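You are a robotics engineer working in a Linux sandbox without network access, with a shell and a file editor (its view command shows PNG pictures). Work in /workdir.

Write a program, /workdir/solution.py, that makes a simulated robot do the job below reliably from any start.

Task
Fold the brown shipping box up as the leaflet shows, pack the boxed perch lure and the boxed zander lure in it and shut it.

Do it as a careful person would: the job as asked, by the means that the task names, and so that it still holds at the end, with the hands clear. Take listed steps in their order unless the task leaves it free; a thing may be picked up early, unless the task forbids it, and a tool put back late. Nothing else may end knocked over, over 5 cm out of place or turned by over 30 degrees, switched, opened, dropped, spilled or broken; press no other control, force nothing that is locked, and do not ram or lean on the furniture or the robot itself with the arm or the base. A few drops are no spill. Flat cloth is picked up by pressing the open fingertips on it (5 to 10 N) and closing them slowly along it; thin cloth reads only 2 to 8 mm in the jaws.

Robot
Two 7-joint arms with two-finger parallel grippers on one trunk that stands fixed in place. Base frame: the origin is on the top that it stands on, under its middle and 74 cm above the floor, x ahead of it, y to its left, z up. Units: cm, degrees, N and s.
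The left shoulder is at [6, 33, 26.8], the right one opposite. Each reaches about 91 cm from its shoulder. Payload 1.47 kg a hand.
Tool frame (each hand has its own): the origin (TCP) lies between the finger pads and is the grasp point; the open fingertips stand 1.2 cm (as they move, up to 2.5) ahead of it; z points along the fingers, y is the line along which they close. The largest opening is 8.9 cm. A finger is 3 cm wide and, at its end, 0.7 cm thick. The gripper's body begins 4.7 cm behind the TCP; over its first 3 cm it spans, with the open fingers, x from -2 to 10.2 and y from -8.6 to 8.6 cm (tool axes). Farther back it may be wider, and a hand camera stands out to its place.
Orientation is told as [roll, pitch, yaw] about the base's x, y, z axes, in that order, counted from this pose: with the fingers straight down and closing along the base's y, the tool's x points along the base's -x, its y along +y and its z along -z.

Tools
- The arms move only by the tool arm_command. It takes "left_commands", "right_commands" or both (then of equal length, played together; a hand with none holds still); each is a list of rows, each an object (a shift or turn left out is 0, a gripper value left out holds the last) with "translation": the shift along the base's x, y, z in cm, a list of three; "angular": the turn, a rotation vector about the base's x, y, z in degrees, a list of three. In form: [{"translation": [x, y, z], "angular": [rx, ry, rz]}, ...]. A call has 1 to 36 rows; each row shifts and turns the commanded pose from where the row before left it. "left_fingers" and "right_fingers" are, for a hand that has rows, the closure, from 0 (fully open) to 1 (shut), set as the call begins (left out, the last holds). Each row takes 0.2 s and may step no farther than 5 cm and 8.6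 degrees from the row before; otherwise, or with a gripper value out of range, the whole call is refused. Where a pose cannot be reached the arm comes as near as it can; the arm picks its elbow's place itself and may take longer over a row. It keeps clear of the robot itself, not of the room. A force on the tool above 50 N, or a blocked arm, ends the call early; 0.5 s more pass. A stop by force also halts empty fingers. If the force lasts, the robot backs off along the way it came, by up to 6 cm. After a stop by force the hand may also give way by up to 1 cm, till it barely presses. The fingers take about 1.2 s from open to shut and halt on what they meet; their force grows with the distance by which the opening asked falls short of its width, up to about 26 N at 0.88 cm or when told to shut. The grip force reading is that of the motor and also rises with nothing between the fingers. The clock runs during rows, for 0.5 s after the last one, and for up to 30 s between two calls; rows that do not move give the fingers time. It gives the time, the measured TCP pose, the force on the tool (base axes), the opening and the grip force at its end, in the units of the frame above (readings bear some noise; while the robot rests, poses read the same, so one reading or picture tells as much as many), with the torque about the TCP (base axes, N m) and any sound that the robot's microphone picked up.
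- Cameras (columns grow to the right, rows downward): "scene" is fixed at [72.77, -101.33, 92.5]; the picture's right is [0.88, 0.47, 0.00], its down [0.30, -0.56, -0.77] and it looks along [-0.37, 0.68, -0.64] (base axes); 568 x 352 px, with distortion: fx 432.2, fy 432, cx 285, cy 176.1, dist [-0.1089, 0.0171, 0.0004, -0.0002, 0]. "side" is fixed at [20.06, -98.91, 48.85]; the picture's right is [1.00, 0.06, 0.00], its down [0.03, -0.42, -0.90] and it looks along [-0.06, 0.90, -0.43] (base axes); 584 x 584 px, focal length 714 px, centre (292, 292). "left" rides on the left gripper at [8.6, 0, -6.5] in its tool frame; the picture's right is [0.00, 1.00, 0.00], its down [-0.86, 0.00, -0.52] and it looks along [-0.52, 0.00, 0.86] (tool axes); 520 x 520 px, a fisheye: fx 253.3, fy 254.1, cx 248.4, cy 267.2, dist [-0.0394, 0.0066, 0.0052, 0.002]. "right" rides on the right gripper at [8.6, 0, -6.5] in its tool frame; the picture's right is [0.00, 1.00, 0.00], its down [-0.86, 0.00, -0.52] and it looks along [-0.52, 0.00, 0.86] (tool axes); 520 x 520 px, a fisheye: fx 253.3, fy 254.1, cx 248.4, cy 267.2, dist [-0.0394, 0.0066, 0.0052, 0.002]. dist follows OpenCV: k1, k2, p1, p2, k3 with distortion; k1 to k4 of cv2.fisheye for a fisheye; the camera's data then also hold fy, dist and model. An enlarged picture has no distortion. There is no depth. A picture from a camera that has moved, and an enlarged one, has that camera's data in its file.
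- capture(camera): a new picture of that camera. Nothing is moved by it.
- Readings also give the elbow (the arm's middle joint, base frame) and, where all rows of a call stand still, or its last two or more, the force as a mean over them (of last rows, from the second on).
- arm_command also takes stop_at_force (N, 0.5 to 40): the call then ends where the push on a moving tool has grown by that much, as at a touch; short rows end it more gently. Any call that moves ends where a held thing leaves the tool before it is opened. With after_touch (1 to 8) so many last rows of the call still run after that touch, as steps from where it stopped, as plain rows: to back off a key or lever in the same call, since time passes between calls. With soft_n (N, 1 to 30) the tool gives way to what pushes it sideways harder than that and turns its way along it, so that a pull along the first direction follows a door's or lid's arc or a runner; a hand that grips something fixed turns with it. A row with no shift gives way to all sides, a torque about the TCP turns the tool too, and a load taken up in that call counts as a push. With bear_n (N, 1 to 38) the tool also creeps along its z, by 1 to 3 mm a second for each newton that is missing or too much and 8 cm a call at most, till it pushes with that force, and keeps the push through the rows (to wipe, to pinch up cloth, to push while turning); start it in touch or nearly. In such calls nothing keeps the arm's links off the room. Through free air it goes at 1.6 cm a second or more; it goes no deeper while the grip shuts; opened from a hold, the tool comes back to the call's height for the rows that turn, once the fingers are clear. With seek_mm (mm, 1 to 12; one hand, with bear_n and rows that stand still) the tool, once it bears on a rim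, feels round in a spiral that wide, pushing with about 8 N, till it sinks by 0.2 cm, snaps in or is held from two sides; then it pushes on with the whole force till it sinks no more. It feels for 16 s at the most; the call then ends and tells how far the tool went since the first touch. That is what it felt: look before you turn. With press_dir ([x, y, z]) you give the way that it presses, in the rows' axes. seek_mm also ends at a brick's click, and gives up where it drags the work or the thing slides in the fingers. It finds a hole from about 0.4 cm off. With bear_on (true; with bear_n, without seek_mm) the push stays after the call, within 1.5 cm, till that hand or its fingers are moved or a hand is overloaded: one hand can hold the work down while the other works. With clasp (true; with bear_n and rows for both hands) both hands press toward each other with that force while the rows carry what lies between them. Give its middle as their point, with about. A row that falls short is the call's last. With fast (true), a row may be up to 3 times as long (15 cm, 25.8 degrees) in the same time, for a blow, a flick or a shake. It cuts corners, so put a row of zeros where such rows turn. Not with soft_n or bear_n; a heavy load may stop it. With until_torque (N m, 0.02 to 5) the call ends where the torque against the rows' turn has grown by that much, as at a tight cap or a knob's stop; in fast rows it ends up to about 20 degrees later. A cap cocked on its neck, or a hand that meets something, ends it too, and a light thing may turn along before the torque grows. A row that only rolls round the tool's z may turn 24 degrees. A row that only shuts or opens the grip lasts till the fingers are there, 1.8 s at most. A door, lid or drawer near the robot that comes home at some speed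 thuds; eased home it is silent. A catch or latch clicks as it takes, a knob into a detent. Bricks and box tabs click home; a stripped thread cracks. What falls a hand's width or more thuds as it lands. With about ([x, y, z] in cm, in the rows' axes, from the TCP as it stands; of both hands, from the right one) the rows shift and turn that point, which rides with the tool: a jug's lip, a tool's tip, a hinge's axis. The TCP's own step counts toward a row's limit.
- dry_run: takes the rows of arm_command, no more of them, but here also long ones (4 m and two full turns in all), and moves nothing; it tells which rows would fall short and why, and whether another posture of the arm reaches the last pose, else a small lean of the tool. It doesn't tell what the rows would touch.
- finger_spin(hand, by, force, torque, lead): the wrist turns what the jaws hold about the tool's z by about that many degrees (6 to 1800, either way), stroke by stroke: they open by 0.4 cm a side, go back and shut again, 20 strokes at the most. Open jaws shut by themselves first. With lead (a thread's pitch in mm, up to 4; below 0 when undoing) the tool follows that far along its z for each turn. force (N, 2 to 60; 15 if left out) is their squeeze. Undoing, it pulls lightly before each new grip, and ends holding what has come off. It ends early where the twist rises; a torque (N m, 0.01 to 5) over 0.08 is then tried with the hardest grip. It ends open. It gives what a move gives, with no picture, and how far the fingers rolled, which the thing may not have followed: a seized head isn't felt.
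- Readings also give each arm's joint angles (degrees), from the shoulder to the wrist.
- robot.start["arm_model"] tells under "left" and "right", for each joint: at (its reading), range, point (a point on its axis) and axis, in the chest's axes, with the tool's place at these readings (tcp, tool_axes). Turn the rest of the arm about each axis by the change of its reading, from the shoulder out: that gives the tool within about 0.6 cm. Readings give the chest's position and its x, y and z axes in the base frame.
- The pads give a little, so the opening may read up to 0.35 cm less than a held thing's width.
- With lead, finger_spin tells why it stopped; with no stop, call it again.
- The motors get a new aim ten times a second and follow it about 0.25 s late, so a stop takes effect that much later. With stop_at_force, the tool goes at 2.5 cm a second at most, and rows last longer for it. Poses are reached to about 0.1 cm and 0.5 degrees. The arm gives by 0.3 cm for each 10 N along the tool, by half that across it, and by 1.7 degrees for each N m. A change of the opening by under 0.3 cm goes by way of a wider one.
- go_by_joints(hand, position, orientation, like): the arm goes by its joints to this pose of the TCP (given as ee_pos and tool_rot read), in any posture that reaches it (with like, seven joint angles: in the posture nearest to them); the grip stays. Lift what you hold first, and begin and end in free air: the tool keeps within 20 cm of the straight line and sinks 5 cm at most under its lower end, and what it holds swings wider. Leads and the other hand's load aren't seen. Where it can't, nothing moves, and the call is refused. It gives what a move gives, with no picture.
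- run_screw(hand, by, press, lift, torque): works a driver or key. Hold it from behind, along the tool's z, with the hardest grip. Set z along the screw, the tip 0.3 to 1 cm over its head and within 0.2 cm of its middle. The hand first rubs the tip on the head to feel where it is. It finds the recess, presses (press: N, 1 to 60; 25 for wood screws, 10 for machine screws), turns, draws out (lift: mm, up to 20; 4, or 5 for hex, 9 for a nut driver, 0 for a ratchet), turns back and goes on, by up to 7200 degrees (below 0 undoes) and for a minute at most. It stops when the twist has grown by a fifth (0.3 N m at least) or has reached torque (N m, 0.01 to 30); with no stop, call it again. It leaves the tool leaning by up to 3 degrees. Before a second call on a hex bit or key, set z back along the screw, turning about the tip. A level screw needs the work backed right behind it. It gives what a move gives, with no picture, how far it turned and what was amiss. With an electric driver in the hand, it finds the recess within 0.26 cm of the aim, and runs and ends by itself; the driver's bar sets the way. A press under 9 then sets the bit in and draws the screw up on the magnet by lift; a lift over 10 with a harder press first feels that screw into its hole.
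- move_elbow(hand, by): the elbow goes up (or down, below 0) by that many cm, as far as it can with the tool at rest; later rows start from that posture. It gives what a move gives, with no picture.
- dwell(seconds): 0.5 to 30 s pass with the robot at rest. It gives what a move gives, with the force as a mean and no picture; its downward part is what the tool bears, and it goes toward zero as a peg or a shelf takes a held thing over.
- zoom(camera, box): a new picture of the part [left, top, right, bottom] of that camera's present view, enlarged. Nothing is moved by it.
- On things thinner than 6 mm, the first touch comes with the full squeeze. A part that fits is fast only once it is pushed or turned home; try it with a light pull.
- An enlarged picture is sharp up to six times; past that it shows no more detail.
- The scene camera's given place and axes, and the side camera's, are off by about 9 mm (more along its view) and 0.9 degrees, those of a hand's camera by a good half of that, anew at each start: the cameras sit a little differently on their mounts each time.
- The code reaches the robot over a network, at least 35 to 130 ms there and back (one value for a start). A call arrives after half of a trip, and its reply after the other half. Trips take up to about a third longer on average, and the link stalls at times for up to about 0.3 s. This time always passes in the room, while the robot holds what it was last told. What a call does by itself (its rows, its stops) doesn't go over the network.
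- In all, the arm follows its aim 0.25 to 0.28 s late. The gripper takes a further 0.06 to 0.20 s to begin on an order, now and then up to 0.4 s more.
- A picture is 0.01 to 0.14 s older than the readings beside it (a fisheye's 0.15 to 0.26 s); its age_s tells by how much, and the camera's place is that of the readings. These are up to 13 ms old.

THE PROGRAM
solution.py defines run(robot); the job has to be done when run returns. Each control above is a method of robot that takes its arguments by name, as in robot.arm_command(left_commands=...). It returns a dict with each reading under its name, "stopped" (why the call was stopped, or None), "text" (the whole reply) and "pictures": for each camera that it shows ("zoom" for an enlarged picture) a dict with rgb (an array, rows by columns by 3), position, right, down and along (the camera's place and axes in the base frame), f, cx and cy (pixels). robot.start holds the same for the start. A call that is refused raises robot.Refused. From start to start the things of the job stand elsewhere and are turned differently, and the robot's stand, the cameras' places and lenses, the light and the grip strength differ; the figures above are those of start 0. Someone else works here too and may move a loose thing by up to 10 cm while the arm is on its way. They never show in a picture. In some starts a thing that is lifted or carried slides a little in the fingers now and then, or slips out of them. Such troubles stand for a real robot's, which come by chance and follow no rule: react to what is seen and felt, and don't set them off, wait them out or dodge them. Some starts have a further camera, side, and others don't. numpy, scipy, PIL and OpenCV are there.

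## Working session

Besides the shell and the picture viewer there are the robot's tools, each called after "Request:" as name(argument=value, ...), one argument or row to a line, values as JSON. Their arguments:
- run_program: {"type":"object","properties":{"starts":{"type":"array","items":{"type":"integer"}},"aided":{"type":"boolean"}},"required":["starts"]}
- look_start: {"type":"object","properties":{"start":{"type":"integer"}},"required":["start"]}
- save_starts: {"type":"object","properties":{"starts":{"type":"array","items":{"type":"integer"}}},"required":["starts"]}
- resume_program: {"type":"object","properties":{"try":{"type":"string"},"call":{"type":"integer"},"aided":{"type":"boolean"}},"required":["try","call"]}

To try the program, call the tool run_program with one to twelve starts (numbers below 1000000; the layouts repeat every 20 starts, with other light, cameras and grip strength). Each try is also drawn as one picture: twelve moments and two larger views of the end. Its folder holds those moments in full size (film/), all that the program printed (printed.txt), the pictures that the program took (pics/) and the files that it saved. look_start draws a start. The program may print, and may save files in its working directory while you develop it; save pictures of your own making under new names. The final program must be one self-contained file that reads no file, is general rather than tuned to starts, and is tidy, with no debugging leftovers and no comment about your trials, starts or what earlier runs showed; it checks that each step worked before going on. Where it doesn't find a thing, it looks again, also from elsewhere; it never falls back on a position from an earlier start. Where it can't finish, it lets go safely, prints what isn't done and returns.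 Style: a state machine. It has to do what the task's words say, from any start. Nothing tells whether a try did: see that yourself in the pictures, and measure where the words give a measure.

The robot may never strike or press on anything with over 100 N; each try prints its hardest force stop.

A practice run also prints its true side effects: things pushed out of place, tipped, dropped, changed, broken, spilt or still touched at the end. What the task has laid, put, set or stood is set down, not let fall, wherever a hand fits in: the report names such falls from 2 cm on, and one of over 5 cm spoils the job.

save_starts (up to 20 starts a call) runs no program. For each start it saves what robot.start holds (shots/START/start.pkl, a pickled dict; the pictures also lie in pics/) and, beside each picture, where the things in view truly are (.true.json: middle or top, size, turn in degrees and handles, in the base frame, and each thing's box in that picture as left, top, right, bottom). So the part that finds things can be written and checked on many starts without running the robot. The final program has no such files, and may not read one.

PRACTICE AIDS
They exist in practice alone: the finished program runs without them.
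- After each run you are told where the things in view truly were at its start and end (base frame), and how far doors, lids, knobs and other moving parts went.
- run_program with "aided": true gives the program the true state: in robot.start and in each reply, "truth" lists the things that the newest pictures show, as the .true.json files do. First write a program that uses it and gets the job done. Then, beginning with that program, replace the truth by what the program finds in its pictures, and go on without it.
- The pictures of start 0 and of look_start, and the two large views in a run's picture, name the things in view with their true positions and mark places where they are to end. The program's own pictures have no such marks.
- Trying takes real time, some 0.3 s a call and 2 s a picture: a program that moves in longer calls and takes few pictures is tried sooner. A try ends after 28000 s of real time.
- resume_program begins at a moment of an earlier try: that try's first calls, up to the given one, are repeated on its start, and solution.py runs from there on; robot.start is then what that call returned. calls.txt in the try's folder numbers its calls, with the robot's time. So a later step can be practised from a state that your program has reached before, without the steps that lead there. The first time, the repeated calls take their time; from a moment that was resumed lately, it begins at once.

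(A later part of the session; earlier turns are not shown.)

```bash
cd /workdir/dev; cat src/a_geometry.py | sed -n 1,146p; cat xh.py x4.py hook.py
```

```text
"""Folds the brown shipping box, packs the perch and the zander lure and shuts the lid.

Lengths are in cm, angles in degrees, forces in N; a pose is a 4 x 4 matrix.
The box's own axes: x to its right side, y to its back wall, z up, from the middle of its floor.
"""
import itertools
import math
from collections import Counter
from contextlib import suppress
from dataclasses import dataclass, field, replace
from functools import partial

import cv2
import numpy as np
from scipy import ndimage, sparse
from scipy.sparse.csgraph import dijkstra
from scipy.spatial import cKDTree
from scipy.spatial.transform import Rotation

X, Y, Z = np.eye(3)


class Setback(Exception):
    """A step did not go as planned; the job looks again and carries on from what it sees."""
    hands = ()


class OutOfReach(Setback):
    """The robot would not take one of these hands where it was sent."""
    problem = 'cannot go there'

    def __init__(self, hands):
        super().__init__(f'the {" or ".join(hands)} arm {self.problem}')
        self.hands = list(hands)


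class Bump(OutOfReach):
    """An arm ran into something on its way."""
    problem = 'ran into something'


class Stuck(Exception):
    """The job cannot be finished."""


# ---------------------------------------------------------------- geometry

def vec(*values):
    return np.array(values, float)


def dot(a, b):
    return np.einsum('...i,...i', a, b)


def length(a):
    return np.sqrt(dot(a, a))


def unit(a):
    return a / (length(a)[..., None] + 1e-12)


def cos_sin(angle):
    return np.cos(np.radians(angle)), np.sin(np.radians(angle))


def wrap(angle):
    return (angle + 180) % 360 - 180


def shift(offset):
    pose = np.tile(np.eye(4), np.shape(offset)[:-1] + (1, 1))
    pose[..., :3, 3] = offset
    return pose


def turn(axis, angle, about=None):
    """The turn(s) by `angle` round a unit axis through `about`."""
    c, s = (np.asarray(v)[..., None, None] for v in cos_sin(angle))
    k = np.zeros((4, 4))
    k[:3, :3] = np.cross(np.eye(3), axis)
    pose = np.eye(4) + s * k + (1 - c) * (k @ k)
    return pose if about is None else shift(about) @ pose @ shift(-about)


def placed(place):
    """The pose(s) of something that lies on the table at (x, y, yaw)."""
    place = np.asarray(place, float)
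    return shift(place * (1, 1, 0)) @ turn(Z, place[..., 2])


def apply(pose, points):
    return points @ np.swapaxes(pose[..., :3, :3], -1, -2) + pose[..., None, :3, 3]


def position(pose):
    return pose[..., :3, 3]


def motion(start, end):
    """The shift and the rotation vector that lead from one pose to another."""
    spin = Rotation.from_matrix(end[..., :3, :3] @ np.swapaxes(start[..., :3, :3], -1, -2))
    return position(end) - position(start), spin.as_rotvec(degrees=True)


def moved(pose, offset, spin):
    result = shift(position(pose) + offset)
    result[..., :3, :3] = Rotation.from_rotvec(spin, degrees=True).as_matrix() @ pose[..., :3, :3]
    return result


def strides(start, end, step, angle):
    """How many moves of at most `step` and `angle` it takes from some poses to others."""
    offset, spin = motion(start, end)
    return max(1, math.ceil(max(length(offset).max() / step, length(spin).max() / angle) - 1e-6))


def filled_in(way, step, angle):
    result = [way[0]]
    for start, end in zip(way, way[1:]):
        (offset, spin), n = motion(start, end), strides(start, end, step, angle)
        result += [moved(start, offset * i / n, spin * i / n) for i in range(1, n + 1)]
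    return np.array(result)


def thinned(way, step, angle):
    result = [way[0]]
    for poses in way[1:-1]:
        if strides(result[-1], poses, step, angle) > 1:
            result.append(poses)
    return np.array(result + [way[-1]])


def side_by_side(ways):
    """Several ways as one list of moments; a way that is shorter stays at its end."""
    return [np.array([way[min(i, len(way) - 1)] for way in ways]) for i in range(max(map(len, ways)))]


def block(xs, ys, zs):
    return vec(*itertools.product(xs, ys, zs))


def segment_distance(points, start, end):
    along = np.clip(dot(points - start, end - start) / dot(end - start, end - start), 0, 1)
    return length(points - start - along[..., None] * (end - start))
class Lab:
    def __init__(s, robot, cam='left'):
        s.spy = Spy(robot); s.hands = Hands(s.spy); s.cam = cam
        for c in ('left', 'right', 'scene'): s.hands.call('capture', camera=c)
        s.box = Thing('box', BLANK, s.spy.place(), angles=s.spy.angles()); s.spy.frame = s.box.pose; s.inv = np.linalg.inv(s.box.pose)
    def go(s, hand, *poses, **k): return s.hands.move({hand: s.box.pose @ np.array(poses)}, **k)
    def st(s, tag, hand, corner=0, names=('front wall', 'wall top', 'inner wall')):
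        s.hands.call('capture', camera=s.cam); a = s.spy.angles(); o = s.hands.opening(hand)
        tip = position(s.inv @ s.hands.pose(hand) @ shift(vec(corner * PAD, 0, tip_ahead(o)))); R = s.inv[:3, :3]
        print(s.spy.n, tag, np.round(tip, 2).tolist(), 'F', R @ s.hands.force(hand), 'other', R @ s.hands.force(OTHER[hand]), *[f'{short(n)}={a.get(n, np.nan):.0f}' for n in names],
              'box', np.round(apply(s.inv, vec(s.spy.truth['brown shipping box']['centre']))[0], 1), s.hands.heard); s.hands.heard = ''
def run(robot):
    L = Lab(robot); h = 'left'; at = beside(vec(1, -6.65, 0), -Y)
    L.st('start', h, 1)
    for r, z, lean in ((-2.5, .7, 6), (-1.8, 1.1, 2), (-1.1, 1.3, 0), (-.5, 1.4, 0), (0.2, 1.5, 0)):
        L.go(h, at(r, z, lean, 1), step=.12, rest=2); L.st(f'p{r}', h, 1)
    L.go(h, at(-2.2, 1.55, 0, 1), step=.15, rest=2); L.st('back', h, 1)
    L.go(h, at(-3, 2.5, 6, 1), at(-3, 7.5, 6, 1), step=1); L.st('up', h, 1)
    L.go(h, at(-0.35, 9, 0, 0), step=1)
    g = lambda z, s: finger(vec(1, -6.6, z), s * X)
    j = L.hands.joints(h); s = max((1, -1), key=lambda s: joint_room(follow(h, j[None], filled_in([L.hands.pose(h), L.box.pose @ g(9, s)], 2, 6))).min())
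    L.go(h, g(9, s), opening={h: 6}); L.st('turned', h)
    L.go(h, g(1, s), step=1, stop_at_force=6); L.st('down', h)
    for o in (3, 2, 1.4, 0.8, 0):
        L.go(h, g(1, s), opening={h: o}, rest=4); L.st(f'pinch{o} {L.hands.opening(h)} {L.hands.reading[h + "_gripper_force"]}', h)
    L.hands.wait(2); L.st(f'wait {L.hands.opening(h)}', h)
    L.go(h, g(1, s), opening={h: 3}, rest=4); L.st('open', h)
    L.go(h, g(8, s)); L.go(h, g(8, s), opening={h: 0}, rest=4); L.st('over', h)
    for z in (6.7, 6.4, 6.1, 5.8):
        L.go(h, g(z, s), step=.15, rest=2); L.st(f'z{z}', h)
    L.go(h, g(9, s)); L.st('up', h)
import pickle, time, os
np.set_printoptions(precision=1, suppress=True, linewidth=200)
CHEAT = False
NAMES = {'lid flap': 'flap', 'right lid wing': 'right wing', 'left lid wing': 'left wing'}
def short(n): return n if n in ('lid', 'flap') else ''.join(w[0] for w in n.split())
class Spy:
    def __init__(s, robot):
        s.r, s.start, s.Refused, s.truth, s.n, s.job, s.clock = robot, robot.start, robot.Refused, {}, 0, None, 0
        s.log = open('log.txt', 'w'); s.note(robot.start); s.last = robot.start; s.looks = 0; s.frame = np.eye(4)
    def note(s, r):
        s.clock = r.get('clock', s.clock)
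        for t in r.get('truth') or []:
            n = t['name'].replace('brown shipping box ', ''); s.truth[NAMES.get(n, n)] = t
    def say(s, *a): print(f'{s.n:3d} {s.clock:5.0f}', *a, file=s.log, flush=True)
    def angles(s): return {n: t['now'] for n, t in s.truth.items() if 'now' in t}
    def place(s, n='brown shipping box'): t = s.truth[n]; return vec(*t['centre'][:2], t['yaw'])
    def __getattr__(s, tool):
        def call(**k):
            before = s.last
            try: r = getattr(s.r, tool)(**k)
            except s.Refused as e: s.n += 1; s.say(tool, 'REFUSED', e, *[f'{a}={np.round(v, 1).tolist()}' for a, v in k.items() if a in ('position', 'orientation', 'like')]); s.refused = k; raise
            s.n += 1; s.note(r)
            if tool in ('arm_command', 'go_by_joints', 'dwell'):
                hs = [h for h in SIDE if h + '_commands' in k or k.get('hand') == h or tool == 'dwell']; out = ''
                frame = np.linalg.inv(s.frame); s.last = r
                for h in SIDE:
                    F = frame[:3, :3] @ vec(*r[h + '_force']); pose = shift(vec(*r[h + '_ee_pos']))
                    pose[:3, :3] = Rotation.from_euler('xyz', r[h + '_tool_rot'], degrees=True).as_matrix(); o = float(np.clip(r[h + '_opening'], 0, 8.9))
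                    tip = position(frame @ backed(pose @ FINGERS_DOWN, -tip_ahead(o)))
                    if h in hs and tool != 'dwell' or length(F) > 2.5: out += f' {h[0]}{"*" * (h in hs)} tip{tip} F{F} o{o:.1f}'
                    if tool == 'arm_command' and h in hs:
                        q0, q1 = vec(*before[h + '_joint angles']), vec(*r[h + '_joint angles']); way = [tool_pose(h, q0)]
                        for row in k[h + '_commands']: way.append(moved(way[-1], vec(*row['translation']), vec(*row.get('angular', [0, 0, 0]))))
                        if r['stopped']: way = [way[0], tool_pose(h, q1)]
                        dev = np.abs(follow(h, q0[None], way[::3] + way[-1:])[0, -1] - q1).max()
                        if dev > 6: out += f' DEV{dev:.0f} q{np.round(q1).astype(int)} mutual{ball_gaps(arm_balls(h, q0), arm_balls(OTHER[h], vec(*r[OTHER[h] + "_joint angles"])), slice(0, 12)).min():.1f}'
                    if tool == 'go_by_joints' and h in hs: out += f' q{np.round(r[h + "_joint angles"]).astype(int)} dq{np.abs(vec(*r[h + "_joint angles"]) - k["like"]).max():.0f}'
                extra = [l for l in r['text'].split('\n') if not l.startswith(('left_', 'right_', 'chest', 'clock', 'truth')) and len(l) < 400 and l.strip()]
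                s.say(tool[:3], *[f'{a}={k[a]}' for a in ('stop_at_force', 'bear_n') if a in k], out, r.get('heard') or '', *[e[:150] for e in extra[:4] if 'allow a turn' not in e] * (bool(r['stopped']) and 'as was asked' not in r['stopped'] or 'reach' in r['text']), '(touch)' * ('as was asked' in str(r['stopped'])))
            if tool == 'dry_run' and 'fall short' in r['text']: s.say('dry_run', r['text'][:500])
            return r
        return call
def watched(robot):
    spy = Spy(robot); job = spy.job = Job(spy); look, measure, prepare, find = job.eyes.look, job.eyes.measure, job.prepare, job.eyes.find
    def state():
        lures = ' '.join(f'{n[0]}{np.round(spy.truth[k]["centre"], 1).tolist()}{spy.truth[k]["yaw"]:.0f}' for n in ('perch', 'zander') if (k := f'boxed {n} lure') in spy.truth and job.step and job.step.lure)
        return f'{spy.place()} ' + ' '.join(f'{short(n)}={a:.0f}' for n, a in sorted(spy.angles().items()) if abs(a) > 1.5) + ' ' + lures if 'brown shipping box' in spy.truth else ''
    def my_look(*cameras):
        P = look(*cameras); spy.looks += 1
        shots = [(p.hand, {k: (cv2.imencode('.png', np.asarray(v))[1] if k == 'rgb' else v) for k, v in p.shot.items()}) for p in P]
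        pickle.dump(dict(shots=shots, reading={k: v for k, v in job.hands.reading.items() if k != 'pictures'}, truth=dict(spy.truth), errors=dict(job.eyes.errors), colour=job.eyes.table_colour,
                         box=job.box and (job.box.place, dict(job.box.angles)), step=job.step and job.step.name, call=spy.n, carrier=job.carrier), open(f'look{spy.looks:03d}.pkl', 'wb'))
        spy.say(f'look{spy.looks}', state()); return P
    def my_measure(thing, P, states):
        got, lead = measure(thing, P, states); true = spy.angles(); off = max(abs(got.angles[n] - true.get(n, got.angles[n])) for n in states[0])
        line = 'measure ' + ' '.join(f'{short(n)} {got.angles[n]:.0f}/{true.get(n, np.nan):.0f}' for n in states[0]) + f' lead {lead:.0f}' + ' OFF' * bool(off > 8); spy.say(line)
        if off > 8: print('   ', line)
        return got, lead
    def my_find(thing, P):
        got = find(thing, P); n = 'brown shipping box' if thing.shape is BLANK else f'boxed {thing.name} lure'
        if n not in spy.truth: spy.say('find', thing.name, got and got.place, 'no truth'); return got
        true = replace(thing, place=spy.place(n), level=0 if thing.shape is BLANK else spy.truth[n]['centre'][2] - 1)
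        if got is None: spy.say('LOST', thing.name, 'true quality %.2f %d' % job.eyes.quality(true, P)); bad = True
        else:
            e = wrap(got.place - true.place); e[2] = e[2] if thing.shape is BLANK else (e[2] + 90) % 180 - 90; bad = length(e[:2]) > .6 or abs(e[2]) > 3
            spy.say('track', thing.name, 'moved', wrap(got.place - thing.place), 'error', e, f'{got.level - true.level:.1f}', 'quality %.2f %d' % job.eyes.quality(got, P), 'BIG' * bool(length(e[:2]) > .4 or abs(e[2]) > 1.6))
        if CHEAT and bad and thing.shape is CARD:
            spy.say('CHEATED'); true.place[2] = thing.place[2] + (true.place[2] - thing.place[2] + 90) % 180 - 90; return true
        return got
    def my_prepare(plan, thing):
        if plan:
            f = getattr(plan.recipe, 'func', plan.recipe).__name__
            rank = [i for i, r in enumerate(job.step.recipes) if r is plan.recipe] if job.step else ''
            line = f'PLAY {f} {job.step.name if job.step else ""} {rank} {plan.hands[0]} {"".join("!" if j[5] < 0 else "." for j in plan.joints)} at {thing.place} score {plan.score:.1f} cpu {time.process_time():.0f}'
            spy.say(line); spy.frame = thing.pose
        return prepare(plan, thing)
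    job.eyes.look, job.eyes.measure, job.prepare, job.eyes.find = my_look, my_measure, my_prepare, my_find
    if spy.clock > 5:
        search = job.eyes.search
        for c in ('left', 'right', 'scene'): job.hands.call('capture', camera=c)
        job.withdraw()
        def my_search(thing, *a): return search(thing.changed(**spy.angles()) if thing.shape is BLANK and job.box is None else thing, *a)
        job.eyes.search = my_search; job.hands.heard = 'click' * (spy.angles().get('wall top', 0) > 79)
        job.packed = {n for n in ('perch', 'zander') if f'boxed {n} lure' in spy.truth and length(spy.place(f'boxed {n} lure')[:2] - spy.place()[:2]) < 6}
    global print
    plain = print
    def print(*a, **k):
        if 'file' in k: return plain(*a, **k)
        if not str(a[0]).startswith('Done'): plain(spy.n, str(a[0])[:130], *a[1:])
        if str(a[0]).startswith(('Setback', 'Not', 'Cannot', 'The')): spy.say(*a)
    return spy, job
LIMIT = 8
def ADJUST(job): pass
def run(robot):
    spy, job = watched(robot); count = job.count; ADJUST(job)
    def limited(what, limit):
        if job.tries['recover'] + len(job.planner.failed) >= LIMIT: raise Stuck('dev limit')
        count(what, limit)
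    job.count = limited
    try: job.run(); job.eyes.look()
    except Exception:
        import traceback; spy.say(traceback.format_exc()); print('CRASH', traceback.format_exc()[-500:])
```

```bash
cd /workdir/dev; cat src/b_arm.py | sed -n 90,250p; sed -n 1,140p src/h_planner.py
```

```text
        y6 = wrist * unit(np.cross(z5, tool_z))
        x6 = np.cross(y6, tool_z)
        before, centre = centre, flange + 7.6 * x6
    z3 = line * np.cos(rise) + up * np.sin(rise)
    y2 = shoulder * unit(np.cross(Z, z3))
    sign = -SIDE[hand]
    joints = np.degrees(np.stack([
        sign * np.arctan2(-y2[..., 0], y2[..., 1]), shoulder[..., 0] * np.arccos(np.clip(z3[..., 2], -1, 1)),
        sign * np.arctan2(-dot(y4, np.cross(y2, z3)), dot(y4, y2)), elbow,
        sign * np.arctan2(-dot(y6, np.cross(y4, z5)), dot(y6, y4)), wrist[..., 0] * np.arccos(np.clip(dot(z5, tool_z), -1, 1)),
        sign * np.arctan2(-dot(tool_x, y6), -dot(tool_x, x6))], -1))
    return np.where(length(centre - before)[..., None] < 0.5, joints, 180.)


def postures(hand, pose):
    joints = joints_for(hand, pose, *block((0, 12, 24, 36, 50, 65), (1, -1), (1, -1)).T)
    return joints[joint_room(joints) > 0]


def follow(hand, joints, poses):
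    """The joints along the tool's way when the arm turns them as little as it can, for several first postures."""
    way = []
    for n, pose in enumerate(poses):
        for _ in range(0 if n and np.allclose(pose, poses[n - 1]) else 3):
            frames = arm_frames(hand, joints)
            offset, spin = motion(frames[:, 7], pose)
            axes = np.stack([frames[:, j, :3, 1] if j % 2 else -SIDE[hand] * frames[:, j, :3, 2] for j in range(7)], 1)
            effect = np.concatenate([np.cross(axes, position(frames[:, 7:]) - position(frames[:, :7])), 20 * axes], 2)
            error = np.concatenate([offset, 20 * np.radians(spin)], 1)[..., None]
            change = effect @ np.linalg.solve(effect.transpose(0, 2, 1) @ effect + 0.5 * np.eye(6), error)
            joints = joints + np.degrees(change[..., 0])
        way.append(np.where(length(error[..., 0])[:, None] < 0.6, joints, 180.))
    return np.stack(way, 1)


def stays_level(hand, starts, ends):
    """For each start, whether the hand can carry a load from there to one of the ends; the robot will not tip a load."""
    pointing = tool_pose(hand, np.linspace(starts[:, None], np.reshape(ends, (1, -1, 7)), 7))[..., 2, 2]
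    return (pointing < np.maximum(pointing[0], pointing[-1]) + 0.08).all(0).any(-1)


def joint_room(joints):
    """The room to the nearest joint limit; 3 degrees count as much as 1 cm."""
    return np.minimum(joints - LOWEST_JOINTS, HIGHEST_JOINTS - joints).min(-1) / 3


def steadiness(joints):
    """The room to a stretched wrist or shoulder, where the arm follows a way badly."""
    return np.minimum(np.abs(joints[..., 5]) - 10, np.hypot(joints[..., 1], np.abs(joints[..., 2]) - 90) - 21) / 3


def ball_gaps(balls, others, mine=slice(None), theirs=slice(None)):
    a, b = balls[..., mine, :], others[..., theirs, :]
    squares = dot(a, a)[..., :, None] + dot(b, b)[..., None, :] - 2 * a @ np.swapaxes(b, -1, -2)
    return np.sqrt(np.abs(squares)) - RADIUS[mine, None] - RADIUS[theirs]


def stand_distance(points):
    return np.min([segment_distance(points, start, end) - radius for start, end, radius in STAND], 0)


def own_room(balls):
    """How clear an arm is of the robot's stand and of itself."""
    stand = (stand_distance(balls[..., LOWER_ARM, :]) - RADIUS[LOWER_ARM]).min(-1)
    return np.minimum(stand, ball_gaps(balls, balls, WRIST_AND_HAND, UPPER_ARM).min((-1, -2))) - 1


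def mutual_room(balls, others, together):
    """How clear the arms are of each other. Hands that work `together` have ways laid out to miss each other."""
    gaps = ball_gaps(balls, others) - 1.5
    if together:
        gaps[..., HAND.start - 2:, HAND.start - 2:] = np.inf
    return gaps.min((-1, -2))


# ---------------------------------------------------------------- driving the robot

class Hands:
    """Sends moves as poses and keeps the latest readings."""

    def __init__(self, robot):
        self.robot = robot
        self.reading = robot.start
        self.heard = ''
        self.aim = {hand: self.pose(hand) for hand in SIDE}

    def pose(self, hand):
        pose = shift(vec(*self.reading[hand + '_ee_pos']))
        pose[:3, :3] = Rotation.from_euler('xyz', self.reading[hand + '_tool_rot'], degrees=True).as_matrix()
        return pose @ FINGERS_DOWN

    def joints(self, hand):
        return vec(*self.reading[hand + '_joint angles'])

    def force(self, hand):
        return vec(*self.reading[hand + '_force'])

    def opening(self, hand):
        return float(np.clip(self.reading[hand + '_opening'], 0, WIDEST))

    def call(self, tool, **arguments):
        try:
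            reply = getattr(self.robot, tool)(**arguments)
        except self.robot.Refused as refusal:
            if 'hand' in arguments:
                raise OutOfReach([arguments['hand']]) from None
            raise Setback(f'{tool} was refused: {refusal}') from None
        if 'left_ee_pos' in reply:
            self.reading = reply
        self.heard += str(reply.get('heard') or '')
        return reply

    @staticmethod
    def rows(way):
        return [{'translation': offset.tolist(), 'angular': spin.tolist()} for offset, spin in zip(*motion(way[:-1], way[1:]))]

    def check_reach(self, ways):
        """Asks the robot whether the hands can go these ways."""
        some = {hand: way[np.linspace(0, len(way) - 1, min(len(way), 36)).astype(int)] for hand, way in ways.items()}
        reply = self.call('dry_run', **{hand + '_commands': self.rows(np.array([self.aim[hand], *way])) for hand, way in some.items()})
        short = [hand for hand in ways if f'{hand} hand would fall short' in reply['text']]
        if short:
            raise OutOfReach(short)

    def move(self, ways, step=3., angle=8., opening=None, rest=0, **options):
        """Plays the hands' lists of poses together. Returns whether a touch that was asked for ended it."""
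        moments = filled_in(side_by_side([[self.aim[hand], *way] for hand, way in ways.items()]), step, angle)
        rows = {hand: self.rows(way) + [{'translation': [0, 0, 0]}] * rest for hand, way in zip(ways, moments.swapaxes(0, 1))}
        fingers = {hand + '_fingers': 1 - width / WIDEST for hand, width in (opening or {}).items()}
        for first in range(0, max(map(len, rows.values())), 36):
            commands = {hand + '_commands': listed[first:first + 36] for hand, listed in rows.items()}
            reply = self.call('arm_command', **commands, **(fingers if first == 0 else {}), **options)
            short = 'out of reach' in reply['text']
            if short or reply['stopped']:
                self.aim.update({hand: self.pose(hand) for hand in ways})
                if short:
                    raise OutOfReach(ways)
                if 'stop_at_force' not in options or 'blocked' in reply['stopped']:
                    raise Setback(reply['stopped'])
                return True
        self.aim.update({hand: self.pose(hand) if 'bear_n' in options else way[-1] for hand, way in ways.items()})
        return False

    def open(self, widths):
        """Sets the fingers of the hands that are not that wide open already."""
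        widths = {hand: width for hand, width in widths.items() if abs(width - self.opening(hand)) > 0.3}
        if widths:
            self.move({hand: [self.aim[hand]] for hand in widths}, opening=widths, rest=4)

    def jump(self, hand, joints, pose=None):
        """Goes straight by the joints; gives the reason if it is stopped."""
        pose = tool_pose(hand, joints) if pose is None else pose
        angles = Rotation.from_matrix((pose @ FINGERS_DOWN)[:3, :3]).as_euler('xyz', degrees=True)
        reply = self.call('go_by_joints', hand=hand, position=position(pose).tolist(),
                          orientation=angles.tolist(), like=joints.tolist())
        self.aim[hand] = self.pose(hand) if reply['stopped'] else pose
        return reply['stopped']

    def wait(self, seconds):
        self.call('dwell', seconds=seconds)
        self.aim.update({hand: self.pose(hand) for hand in SIDE if length(self.force(hand)) < 2.5})
# ---------------------------------------------------------------- planning

# The room that a plan leaves, in cm: the least that is reckoned with, what a flipped wrist counts as, and what is liked.
ENOUGH, FLIPPED, ROOMY = 0.7, 1.2, 1.25


class Rehearsal:
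    """A crew that only notes the poses that a recipe goes through and the spots that need the table under them."""

    def __init__(self, thing):
        self.thing, self.moments, self.spots = thing, [], []

    def angle(self, panel):
        return self.thing.angles.get(panel, 0)

    def begin(self, *poses, opening=0, helper_opening=0):
        self.moments, self.openings = [np.array(poses)], (opening, helper_opening if len(poses) > 1 else WIDEST)

    def move(self, ways, **_):
        self.moments += side_by_side([ways.get(role, [pose]) for role, pose in zip((WORKER, HELPER), self.moments[-1])])

    def work(self, *poses, opening=None, **options):
        return self.move({WORKER: poses}, opening=None if opening is None else {WORKER: opening}, **options)

    def lower(self, role, pose):
        if self.move({role: [pose]}, step=1, stop_at_force=6):
            raise Setback('a hand met something on its way down')

    def hold(self, pose, force):
        self.lower(HELPER, backed(pose, 0.9))
        self.land(HELPER, pose, force)
        self.stands_on(pose)

    def land(self, role, pose, force):
        self.move({role: [pose]})

    def pinch(self, pose, thinnest, thickest):
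        self.work(pose, opening=0, rest=4)

    def let_up(self, pose):
        self.move({HELPER: [backed(pose)]})

    def stands_on(self, pose):
        self.spots.append(position(backed(pose, -tip_ahead(0))))

    def wait(self, seconds):
        pass

    def push(self, direction):
        return np.inf

    def resisted(self, direction, force):
        return False

    def clicked(self):
        return True

    def shortfall(self):
        return np.zeros(3)

    yielded = shortfall


def rehearse(recipe, thing):
    rehearsal = Rehearsal(thing)
    recipe(rehearsal)
    rehearsal.moments = thinned(filled_in(rehearsal.moments * (1 + (len(rehearsal.moments) == 1)), 2, 6), 2, 6)
    return rehearsal


@dataclass
class Plan:
    """A recipe with its hands (worker first) and, for each, the posture, pose and opening to begin with."""
    recipe: object
    hands: tuple
    joints: tuple
    poses: tuple
    openings: tuple
    ways: np.ndarray
    score: float


class Planner:
    """Finds hands and postures for a recipe, and places where the box leaves room for the next steps."""
    STYLES = vec((0, 1), (18, 1), (36, 1), (12, -1), (36, -1))

    def __init__(self, hands, room):
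        self.hands, self.room = hands, room
        self.posts = np.minimum(stand_distance(MAP), stand_distance(MAP + 10 * Z))
        self.failed, self.shunned = [], []
        self.places, self.known = None, {}

    def lay_grid(self, yaw):
        """The places that the box may be brought to; what is found out about them is kept."""
        self.places, self.known = block(range(3, 46, 3), range(-27, 28, 3), yaw + np.arange(0, 360, 10)), {}

    def arm_room(self, hand, joints, picking=False):
        balls = arm_balls(hand, joints)
        gaps = self.room.distance(balls, picking & (np.arange(len(BALLS)) >= len(BALLS) - 2)) - RADIUS
        rooms = [joint_room(joints), own_room(balls), gaps[..., 1:].min(-1)]
        if picking:
            jaws = jaw_balls(tool_pose(hand, joints), WIDEST)
            rooms += [np.minimum(stand_distance(jaws) - 1.5, self.room.to_box(jaws) - 2.5).min(-1),
                      (self.room.to_box(balls) - RADIUS - 1).min(-1)]
        return np.min(rooms, 0), balls

    def support(self, poses, spots):
        return (-on_map(self.room.off_table, apply(poses, vec(*spots))) - 2).min(-1) if spots else np.full(poses.shape[:-2], 9.)

    def parking(self, hand):
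        """Postures out of the way, with the camera on the middle of the table."""
        poses = np.array([finger(vec(x, y * SIDE[hand], z), unit(vec(ahead, SIDE[hand], 0)))
                          for x, y, z, ahead in ((36, 29, 26, 0.5), (36, 33, 33, -1), (44, 32, 33, 0.5), (30, 33, 52, 0.5), (35, 22, 36, 2))])
        joints = np.concatenate([joints_for(hand, poses, swivel, 1) for swivel in (15, 40)])
        return joints[self.arm_room(hand, joints)[0] > 0]

    def plans(self, recipe, thing, workers=tuple(SIDE), needed=0., loaded=None):
        """All plans for a recipe with the thing where it lies; `loaded` gives a worker's postures before or after, with a lure."""
        rehearsal = rehearse(recipe, thing)
        ways = (thing.pose @ rehearsal.moments).swapaxes(0, 1)
        for worker in workers if self.support(thing.pose, rehearsal.spots) >= needed else ():
            hands = (worker, OTHER[worker])
            second = self.tracks(hands[1], ways[1] if len(ways) > 1 else None, False, needed)
            first = self.tracks(worker, ways[0], thing.shape is CARD, needed, loaded and loaded[worker]) if second else []
            for (joints, balls, merit), (others, other_balls, other_merit) in itertools.product(first, second):
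                room = mutual_room(balls, other_balls, len(ways) > 1).min()
                if room > needed:
                    poses = (ways[0, 0], ways[1, 0] if len(ways) > 1 else tool_pose(hands[1], others))
                    yield Plan(recipe, hands, (joints, others), poses, rehearsal.openings, ways, min(room, 3) + merit + other_merit)

    def cast(self, recipes, *terms, **named_terms):
        """The best plan for any of the recipes, or None; the first recipe with a good one is taken."""
        plans = []
        for recipe in recipes:
            plans += self.plans(recipe, *terms, **named_terms)
            if any(plan.score > 5 for plan in plans):
                break
        return max(plans, key=lambda plan: plan.score, default=None)

    def plan(self, step, box, needed=0.):
```

```bash
cd /workdir; dev/lg.sh 059_start25 262 330 230; cat dev/lg.sh
```

```text
265 545 look29 [30. 5.9 156.] lbe=85 lfe=86 ls=87 rbe=84 rfe=87 rs=85 
265 545 track box moved [0. -0.1 0.] error [-0. -0.2 0.3] -0.0 quality 0.94 161 
266 546 arm l* tip[1. -22.4 10.] F[-0.1 -0.7 -0.4] o0.0 r* tip[-3.2 5.8 12.] F[1.7 -0.1 -0.1] o0.0 
267 551 arm stop_at_force=6 r* tip[-1.6 3.5 1.] F[0.2 -0. 1.] o0.0 
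268 553 arm stop_at_force=2 r* tip[-1.5 3.2 0.6] F[0.9 0. 0.4] o0.0 (touch)
269 555 arm bear_n=34 r* tip[-1.5 3.2 0.5] F[3.6 10.4 34.5] o0.0 
271 556 look30 [30.1 6. 156.] lbe=85 lfe=86 ls=87 rbe=84 rfe=87 rs=85 
271 556 track box moved [0.1 0. 0.1] error [-0. -0.2 0.3] -0.0 quality 0.89 57 
272 560 arm stop_at_force=6 l* tip[1. -21.9 0.6] F[0.2 -0.7 0.2] o0.0 r tip[-1.5 3.1 0.5] F[3.9 8.8 33.] o0.0 
273 563 arm stop_at_force=2 l* tip[0.9 -21.8 0.] F[-0.2 0.5 0.2] o0.0 r tip[-1.5 3. 0.5] F[3.4 8.7 32.7] o0.0 (touch)
274 565 arm l* tip[0.9 -21.1 0.] F[-0.8 -8.8 -0.3] o0.0 r tip[-1.5 3. 0.5] F[3.9 8.4 30.8] o0.0 
275 566 arm l* tip[0.9 -21.1 0.1] F[1.5 -11.4 0.8] o0.0 r tip[-1.5 3. 0.5] F[3.2 8.5 32.3] o0.0 
276 574 arm l* tip[1. -16.7 9.2] F[-1.2 -3.4 2.5] o0.0 r tip[-1.5 3. 0.5] F[2.7 8.6 31.9] o0.0 
277 576 arm l* tip[1. -15.5 10.2] F[0. -2.8 1.9] o0.0 r tip[-1.5 3. 0.5] F[3.6 7. 32.1] o0.0 
278 579 arm l* tip[0.9 -8.4 10.] F[-1.6 -0.7 1.7] o0.0 r tip[-1.6 3. 0.5] F[2.9 8.6 32.] o0.0 
279 587 arm l* tip[0.8 -0.8 4.4] F[-0.6 0.5 3.6] o0.0 r tip[-1.6 3. 0.5] F[3.2 8.2 33.7] o0.0 
280 589 arm l* tip[0.9 -1.4 2.1] F[-0.8 2.4 1.6] o0.0 r tip[-1.6 3. 0.6] F[3.2 6.9 33.] o0.0 
281 591 arm l* tip[0.9 -1.8 0.9] F[0.5 1.5 0.4] o0.0 r tip[-1.6 2.9 0.6] F[3.2 7.5 33.5] o0.0 
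282 597 arm l* tip[0.8 -4.4 1.5] F[-0. 18.7 2.9] o0.0 r tip[-1.7 1.9 0.6] F[3.4 -6.2 32.5] o0.0 
283 601 arm l* tip[0.8 -5.6 1.7] F[0.5 18.8 1.1] o0.0 r tip[-1.7 1.8 0.6] F[1.8 -10.3 32.5] o0.0 
284 605 arm l* tip[1. -4.1 1.6] F[0.7 0.9 -1.1] o0.0 r tip[-1.7 1.8 0.6] F[1.1 -7.5 32.9] o0.0 
285 608 arm l* tip[1.1 -6.7 9.5] F[-1.3 0.4 0.5] o0.0 r tip[-1.7 1.8 0.6] F[2.5 -8.4 33.] o0.0 
286 610 arm bear_n=5 r* tip[-1.6 2.9 0.6] F[-1.1 -2.5 6.2] o0.0 
287 611 arm r* tip[-3.2 6. 11.7] F[-0.7 0.1 0.6] o0.0 
288 614 arm l* tip[1.2 -6.3 9.9] F[0.6 1. -0.9] o6.5 
289 617 arm stop_at_force=6 l* tip[1.2 -6.4 5.9] F[-0. 0.1 -0.7] o6.5 (touch)
289 617 Setback: a hand met something on its way down.
291 620 arm l* tip[1.2 -6.4 15.] F[-0.3 0.4 0.1] o6.5 
292 621 arm r* tip[-3.2 6. 14.8] F[-0.1 -0.3 0.2] o0.0 
295 622 look31 [30.2 5.5 154.] fw=43 iw=59 lbe=85 lfe=86 ls=88 rbe=84 rfe=82 rs=85 wt=56 
295 622 track box moved [0.1 -0.4 -2.6] error [-0.1 -0.1 -0.3] -0.0 quality 0.51 288 
295 622 measure fw 41/43 wt 60/56 iw 56/59 lead 64
295 622 Not done yet: fold the front wall.
295 622 PLAY fold_front fold the front wall [2] left .. at [30.2 5.4 513.7] score 7.2 cpu 53
296 629 arm l* tip[1.8 -6.6 14.6] F[0.4 -0.5 -0.1] o0.0 
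297 631 go_ l* tip[1. -22.5 10.] F[-0.1 0.3 0.4] o0.0 q[-24 -19 36 151 16 46 63] dq1 
298 632 go_ r* tip[-3.2 5.7 11.9] F[-0.6 0.3 -0.6] o0.0 q[44 -12 4 148 20 37 149] dq4 
302 633 look32 [30.2 5.5 154.] fw=43 iw=59 lbe=85 lfe=86 ls=88 rbe=84 rfe=82 rs=85 wt=56 
302 633 track box moved [0. 0. -0.2] error [-0. -0.1 -0.5] -0.0 quality 0.90 125 
303 634 arm l* tip[0.9 -22.5 10.] F[0. 0.1 0.4] o0.0 r* tip[-3.2 5.7 11.9] F[0.6 -1. 0.] o0.0 
304 639 arm stop_at_force=6 r* tip[-1.5 3.5 1.2] F[-0.3 -0.3 -0.2] o0.0 
305 640 arm stop_at_force=2 r* tip[-1.5 3.3 0.7] F[0.1 0. 1.4] o0.0 (touch)
306 643 arm bear_n=34 r* tip[-1.5 3.2 0.6] F[4.2 9.7 34.7] o0.0 
308 644 look33 [30.2 5.6 154.] fw=43 iw=59 lbe=85 lfe=86 ls=88 rbe=84 rfe=82 rs=85 wt=56 
308 644 track box moved [0.4 -1.3 3.6] error [0.4 -1.4 3.2] -0.0 quality 0.66 15 BIG
309 649 arm stop_at_force=6 l* tip[1. -15.2 2.] F[0.6 -0.3 -0.1] o0.0 r tip[-1.6 3.1 0.6] F[3. 8.8 32.9] o0.0 
310 657 arm l* tip[0.6 -7.6 6.3] F[-1.2 -10.9 -1.7] o0.0 r tip[-1.6 3.1 0.9] F[2.3 11.3 33.4] o0.0 
311 661 arm l* tip[0.9 -4.6 6.] F[0.4 -0.9 0.2] o0.0 stops so far: 1, the hardest at 53 N stopped in row 18 (left hand): the force on the tool passed its limit at 53 N (the readings are from after the stop); the commanded pose is 
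311 661 Setback: stopped in row 18 (left hand): the force on the tool passed its limit at 53 N (the readings are from after the stop); the commanded pose is now the measured one.
313 664 arm l* tip[0.7 -4.8 14.7] F[-1. -0.3 0.] o0.0 
314 667 arm r* tip[-1.7 4.2 14.9] F[1. 0. 0.2] o0.0 
317 668 look34 [27.6 -0.4 159.] fw=58 iw=59 lbe=85 lfe=88 ls=70 rbe=84 rfe=89 rs=68 
317 668 LOST box true quality -0.10 182
317 668 measure fw 73/58 wt 36/0 iw 33/59 lead 26 OFF
317 668 track box moved [-2.8 -4.6 1.3] error [0.1 -0. -0.4] -0.0 quality 0.30 187 
317 668 measure fw 53/58 wt 36/0 iw 28/59 lead 69 OFF
317 668 Not done yet: fold the front wall.
317 668 PLAY fold_front fold the front wall [2] left .. at [27.6 -0.6 158.7] score 7.0 cpu 61
318 676 go_ l* tip[1. -22.5 10.] F[-0.6 0.2 0.5] o0.0 q[-4 -24 28 156 15 46 80] dq0 
319 677 go_ r* tip[-3.2 5.7 12.] F[-0.2 0.5 0.4] o0.0 q[42 -23 0 157 20 41 139] dq1 
323 678 look35 [27.6 -0.4 159.] fw=58 iw=59 lbe=85 lfe=88 ls=70 rbe=84 rfe=89 rs=68 
323 678 track box moved [-0.1 0.1 0.] error [-0.1 -0. -0.3] -0.0 quality 0.49 119 
324 679 arm l* tip[1.1 -22.5 10.] F[0.5 0.1 0.] o0.0 r* tip[-3. 5.7 11.8] F[-0.4 -0.7 -0.6] o0.0 
325 684 arm stop_at_force=6 r* tip[-1.5 3.2 1.1] F[0.1 0.9 -0.3] o0.0 
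326 685 arm stop_at_force=2 r* tip[-1.5 3.2 0.9] F[0.4 -0.2 1.4] o0.0 (touch)
327 687 arm bear_n=34 r* tip[-1.6 3.1 0.5] F[6.3 8.6 34.7] o0.0 
329 688 look36 [28.4 -0.5 158.] fw=58 iw=59 lbe=86 lfe=88 ls=76 rbe=84 rfe=89 rs=68 
329 688 track box moved [-44.6 -3.4 -136.3] error [-45.4 -3.4 -135.6] -0.0 quality 0.51 79 BIG
329 688 Setback: the box has moved.
#!/bin/bash
# lg.sh run from to
awk -v a=$2 -v b=$3 '$1+0>=a && $1+0<=b' /workdir/runs/$1/log.txt | grep -v " dwe" | sed 's/  */ /g; s/\[ /[/g; s/ \]/]/g' | cut -c1-${4:-210}
```

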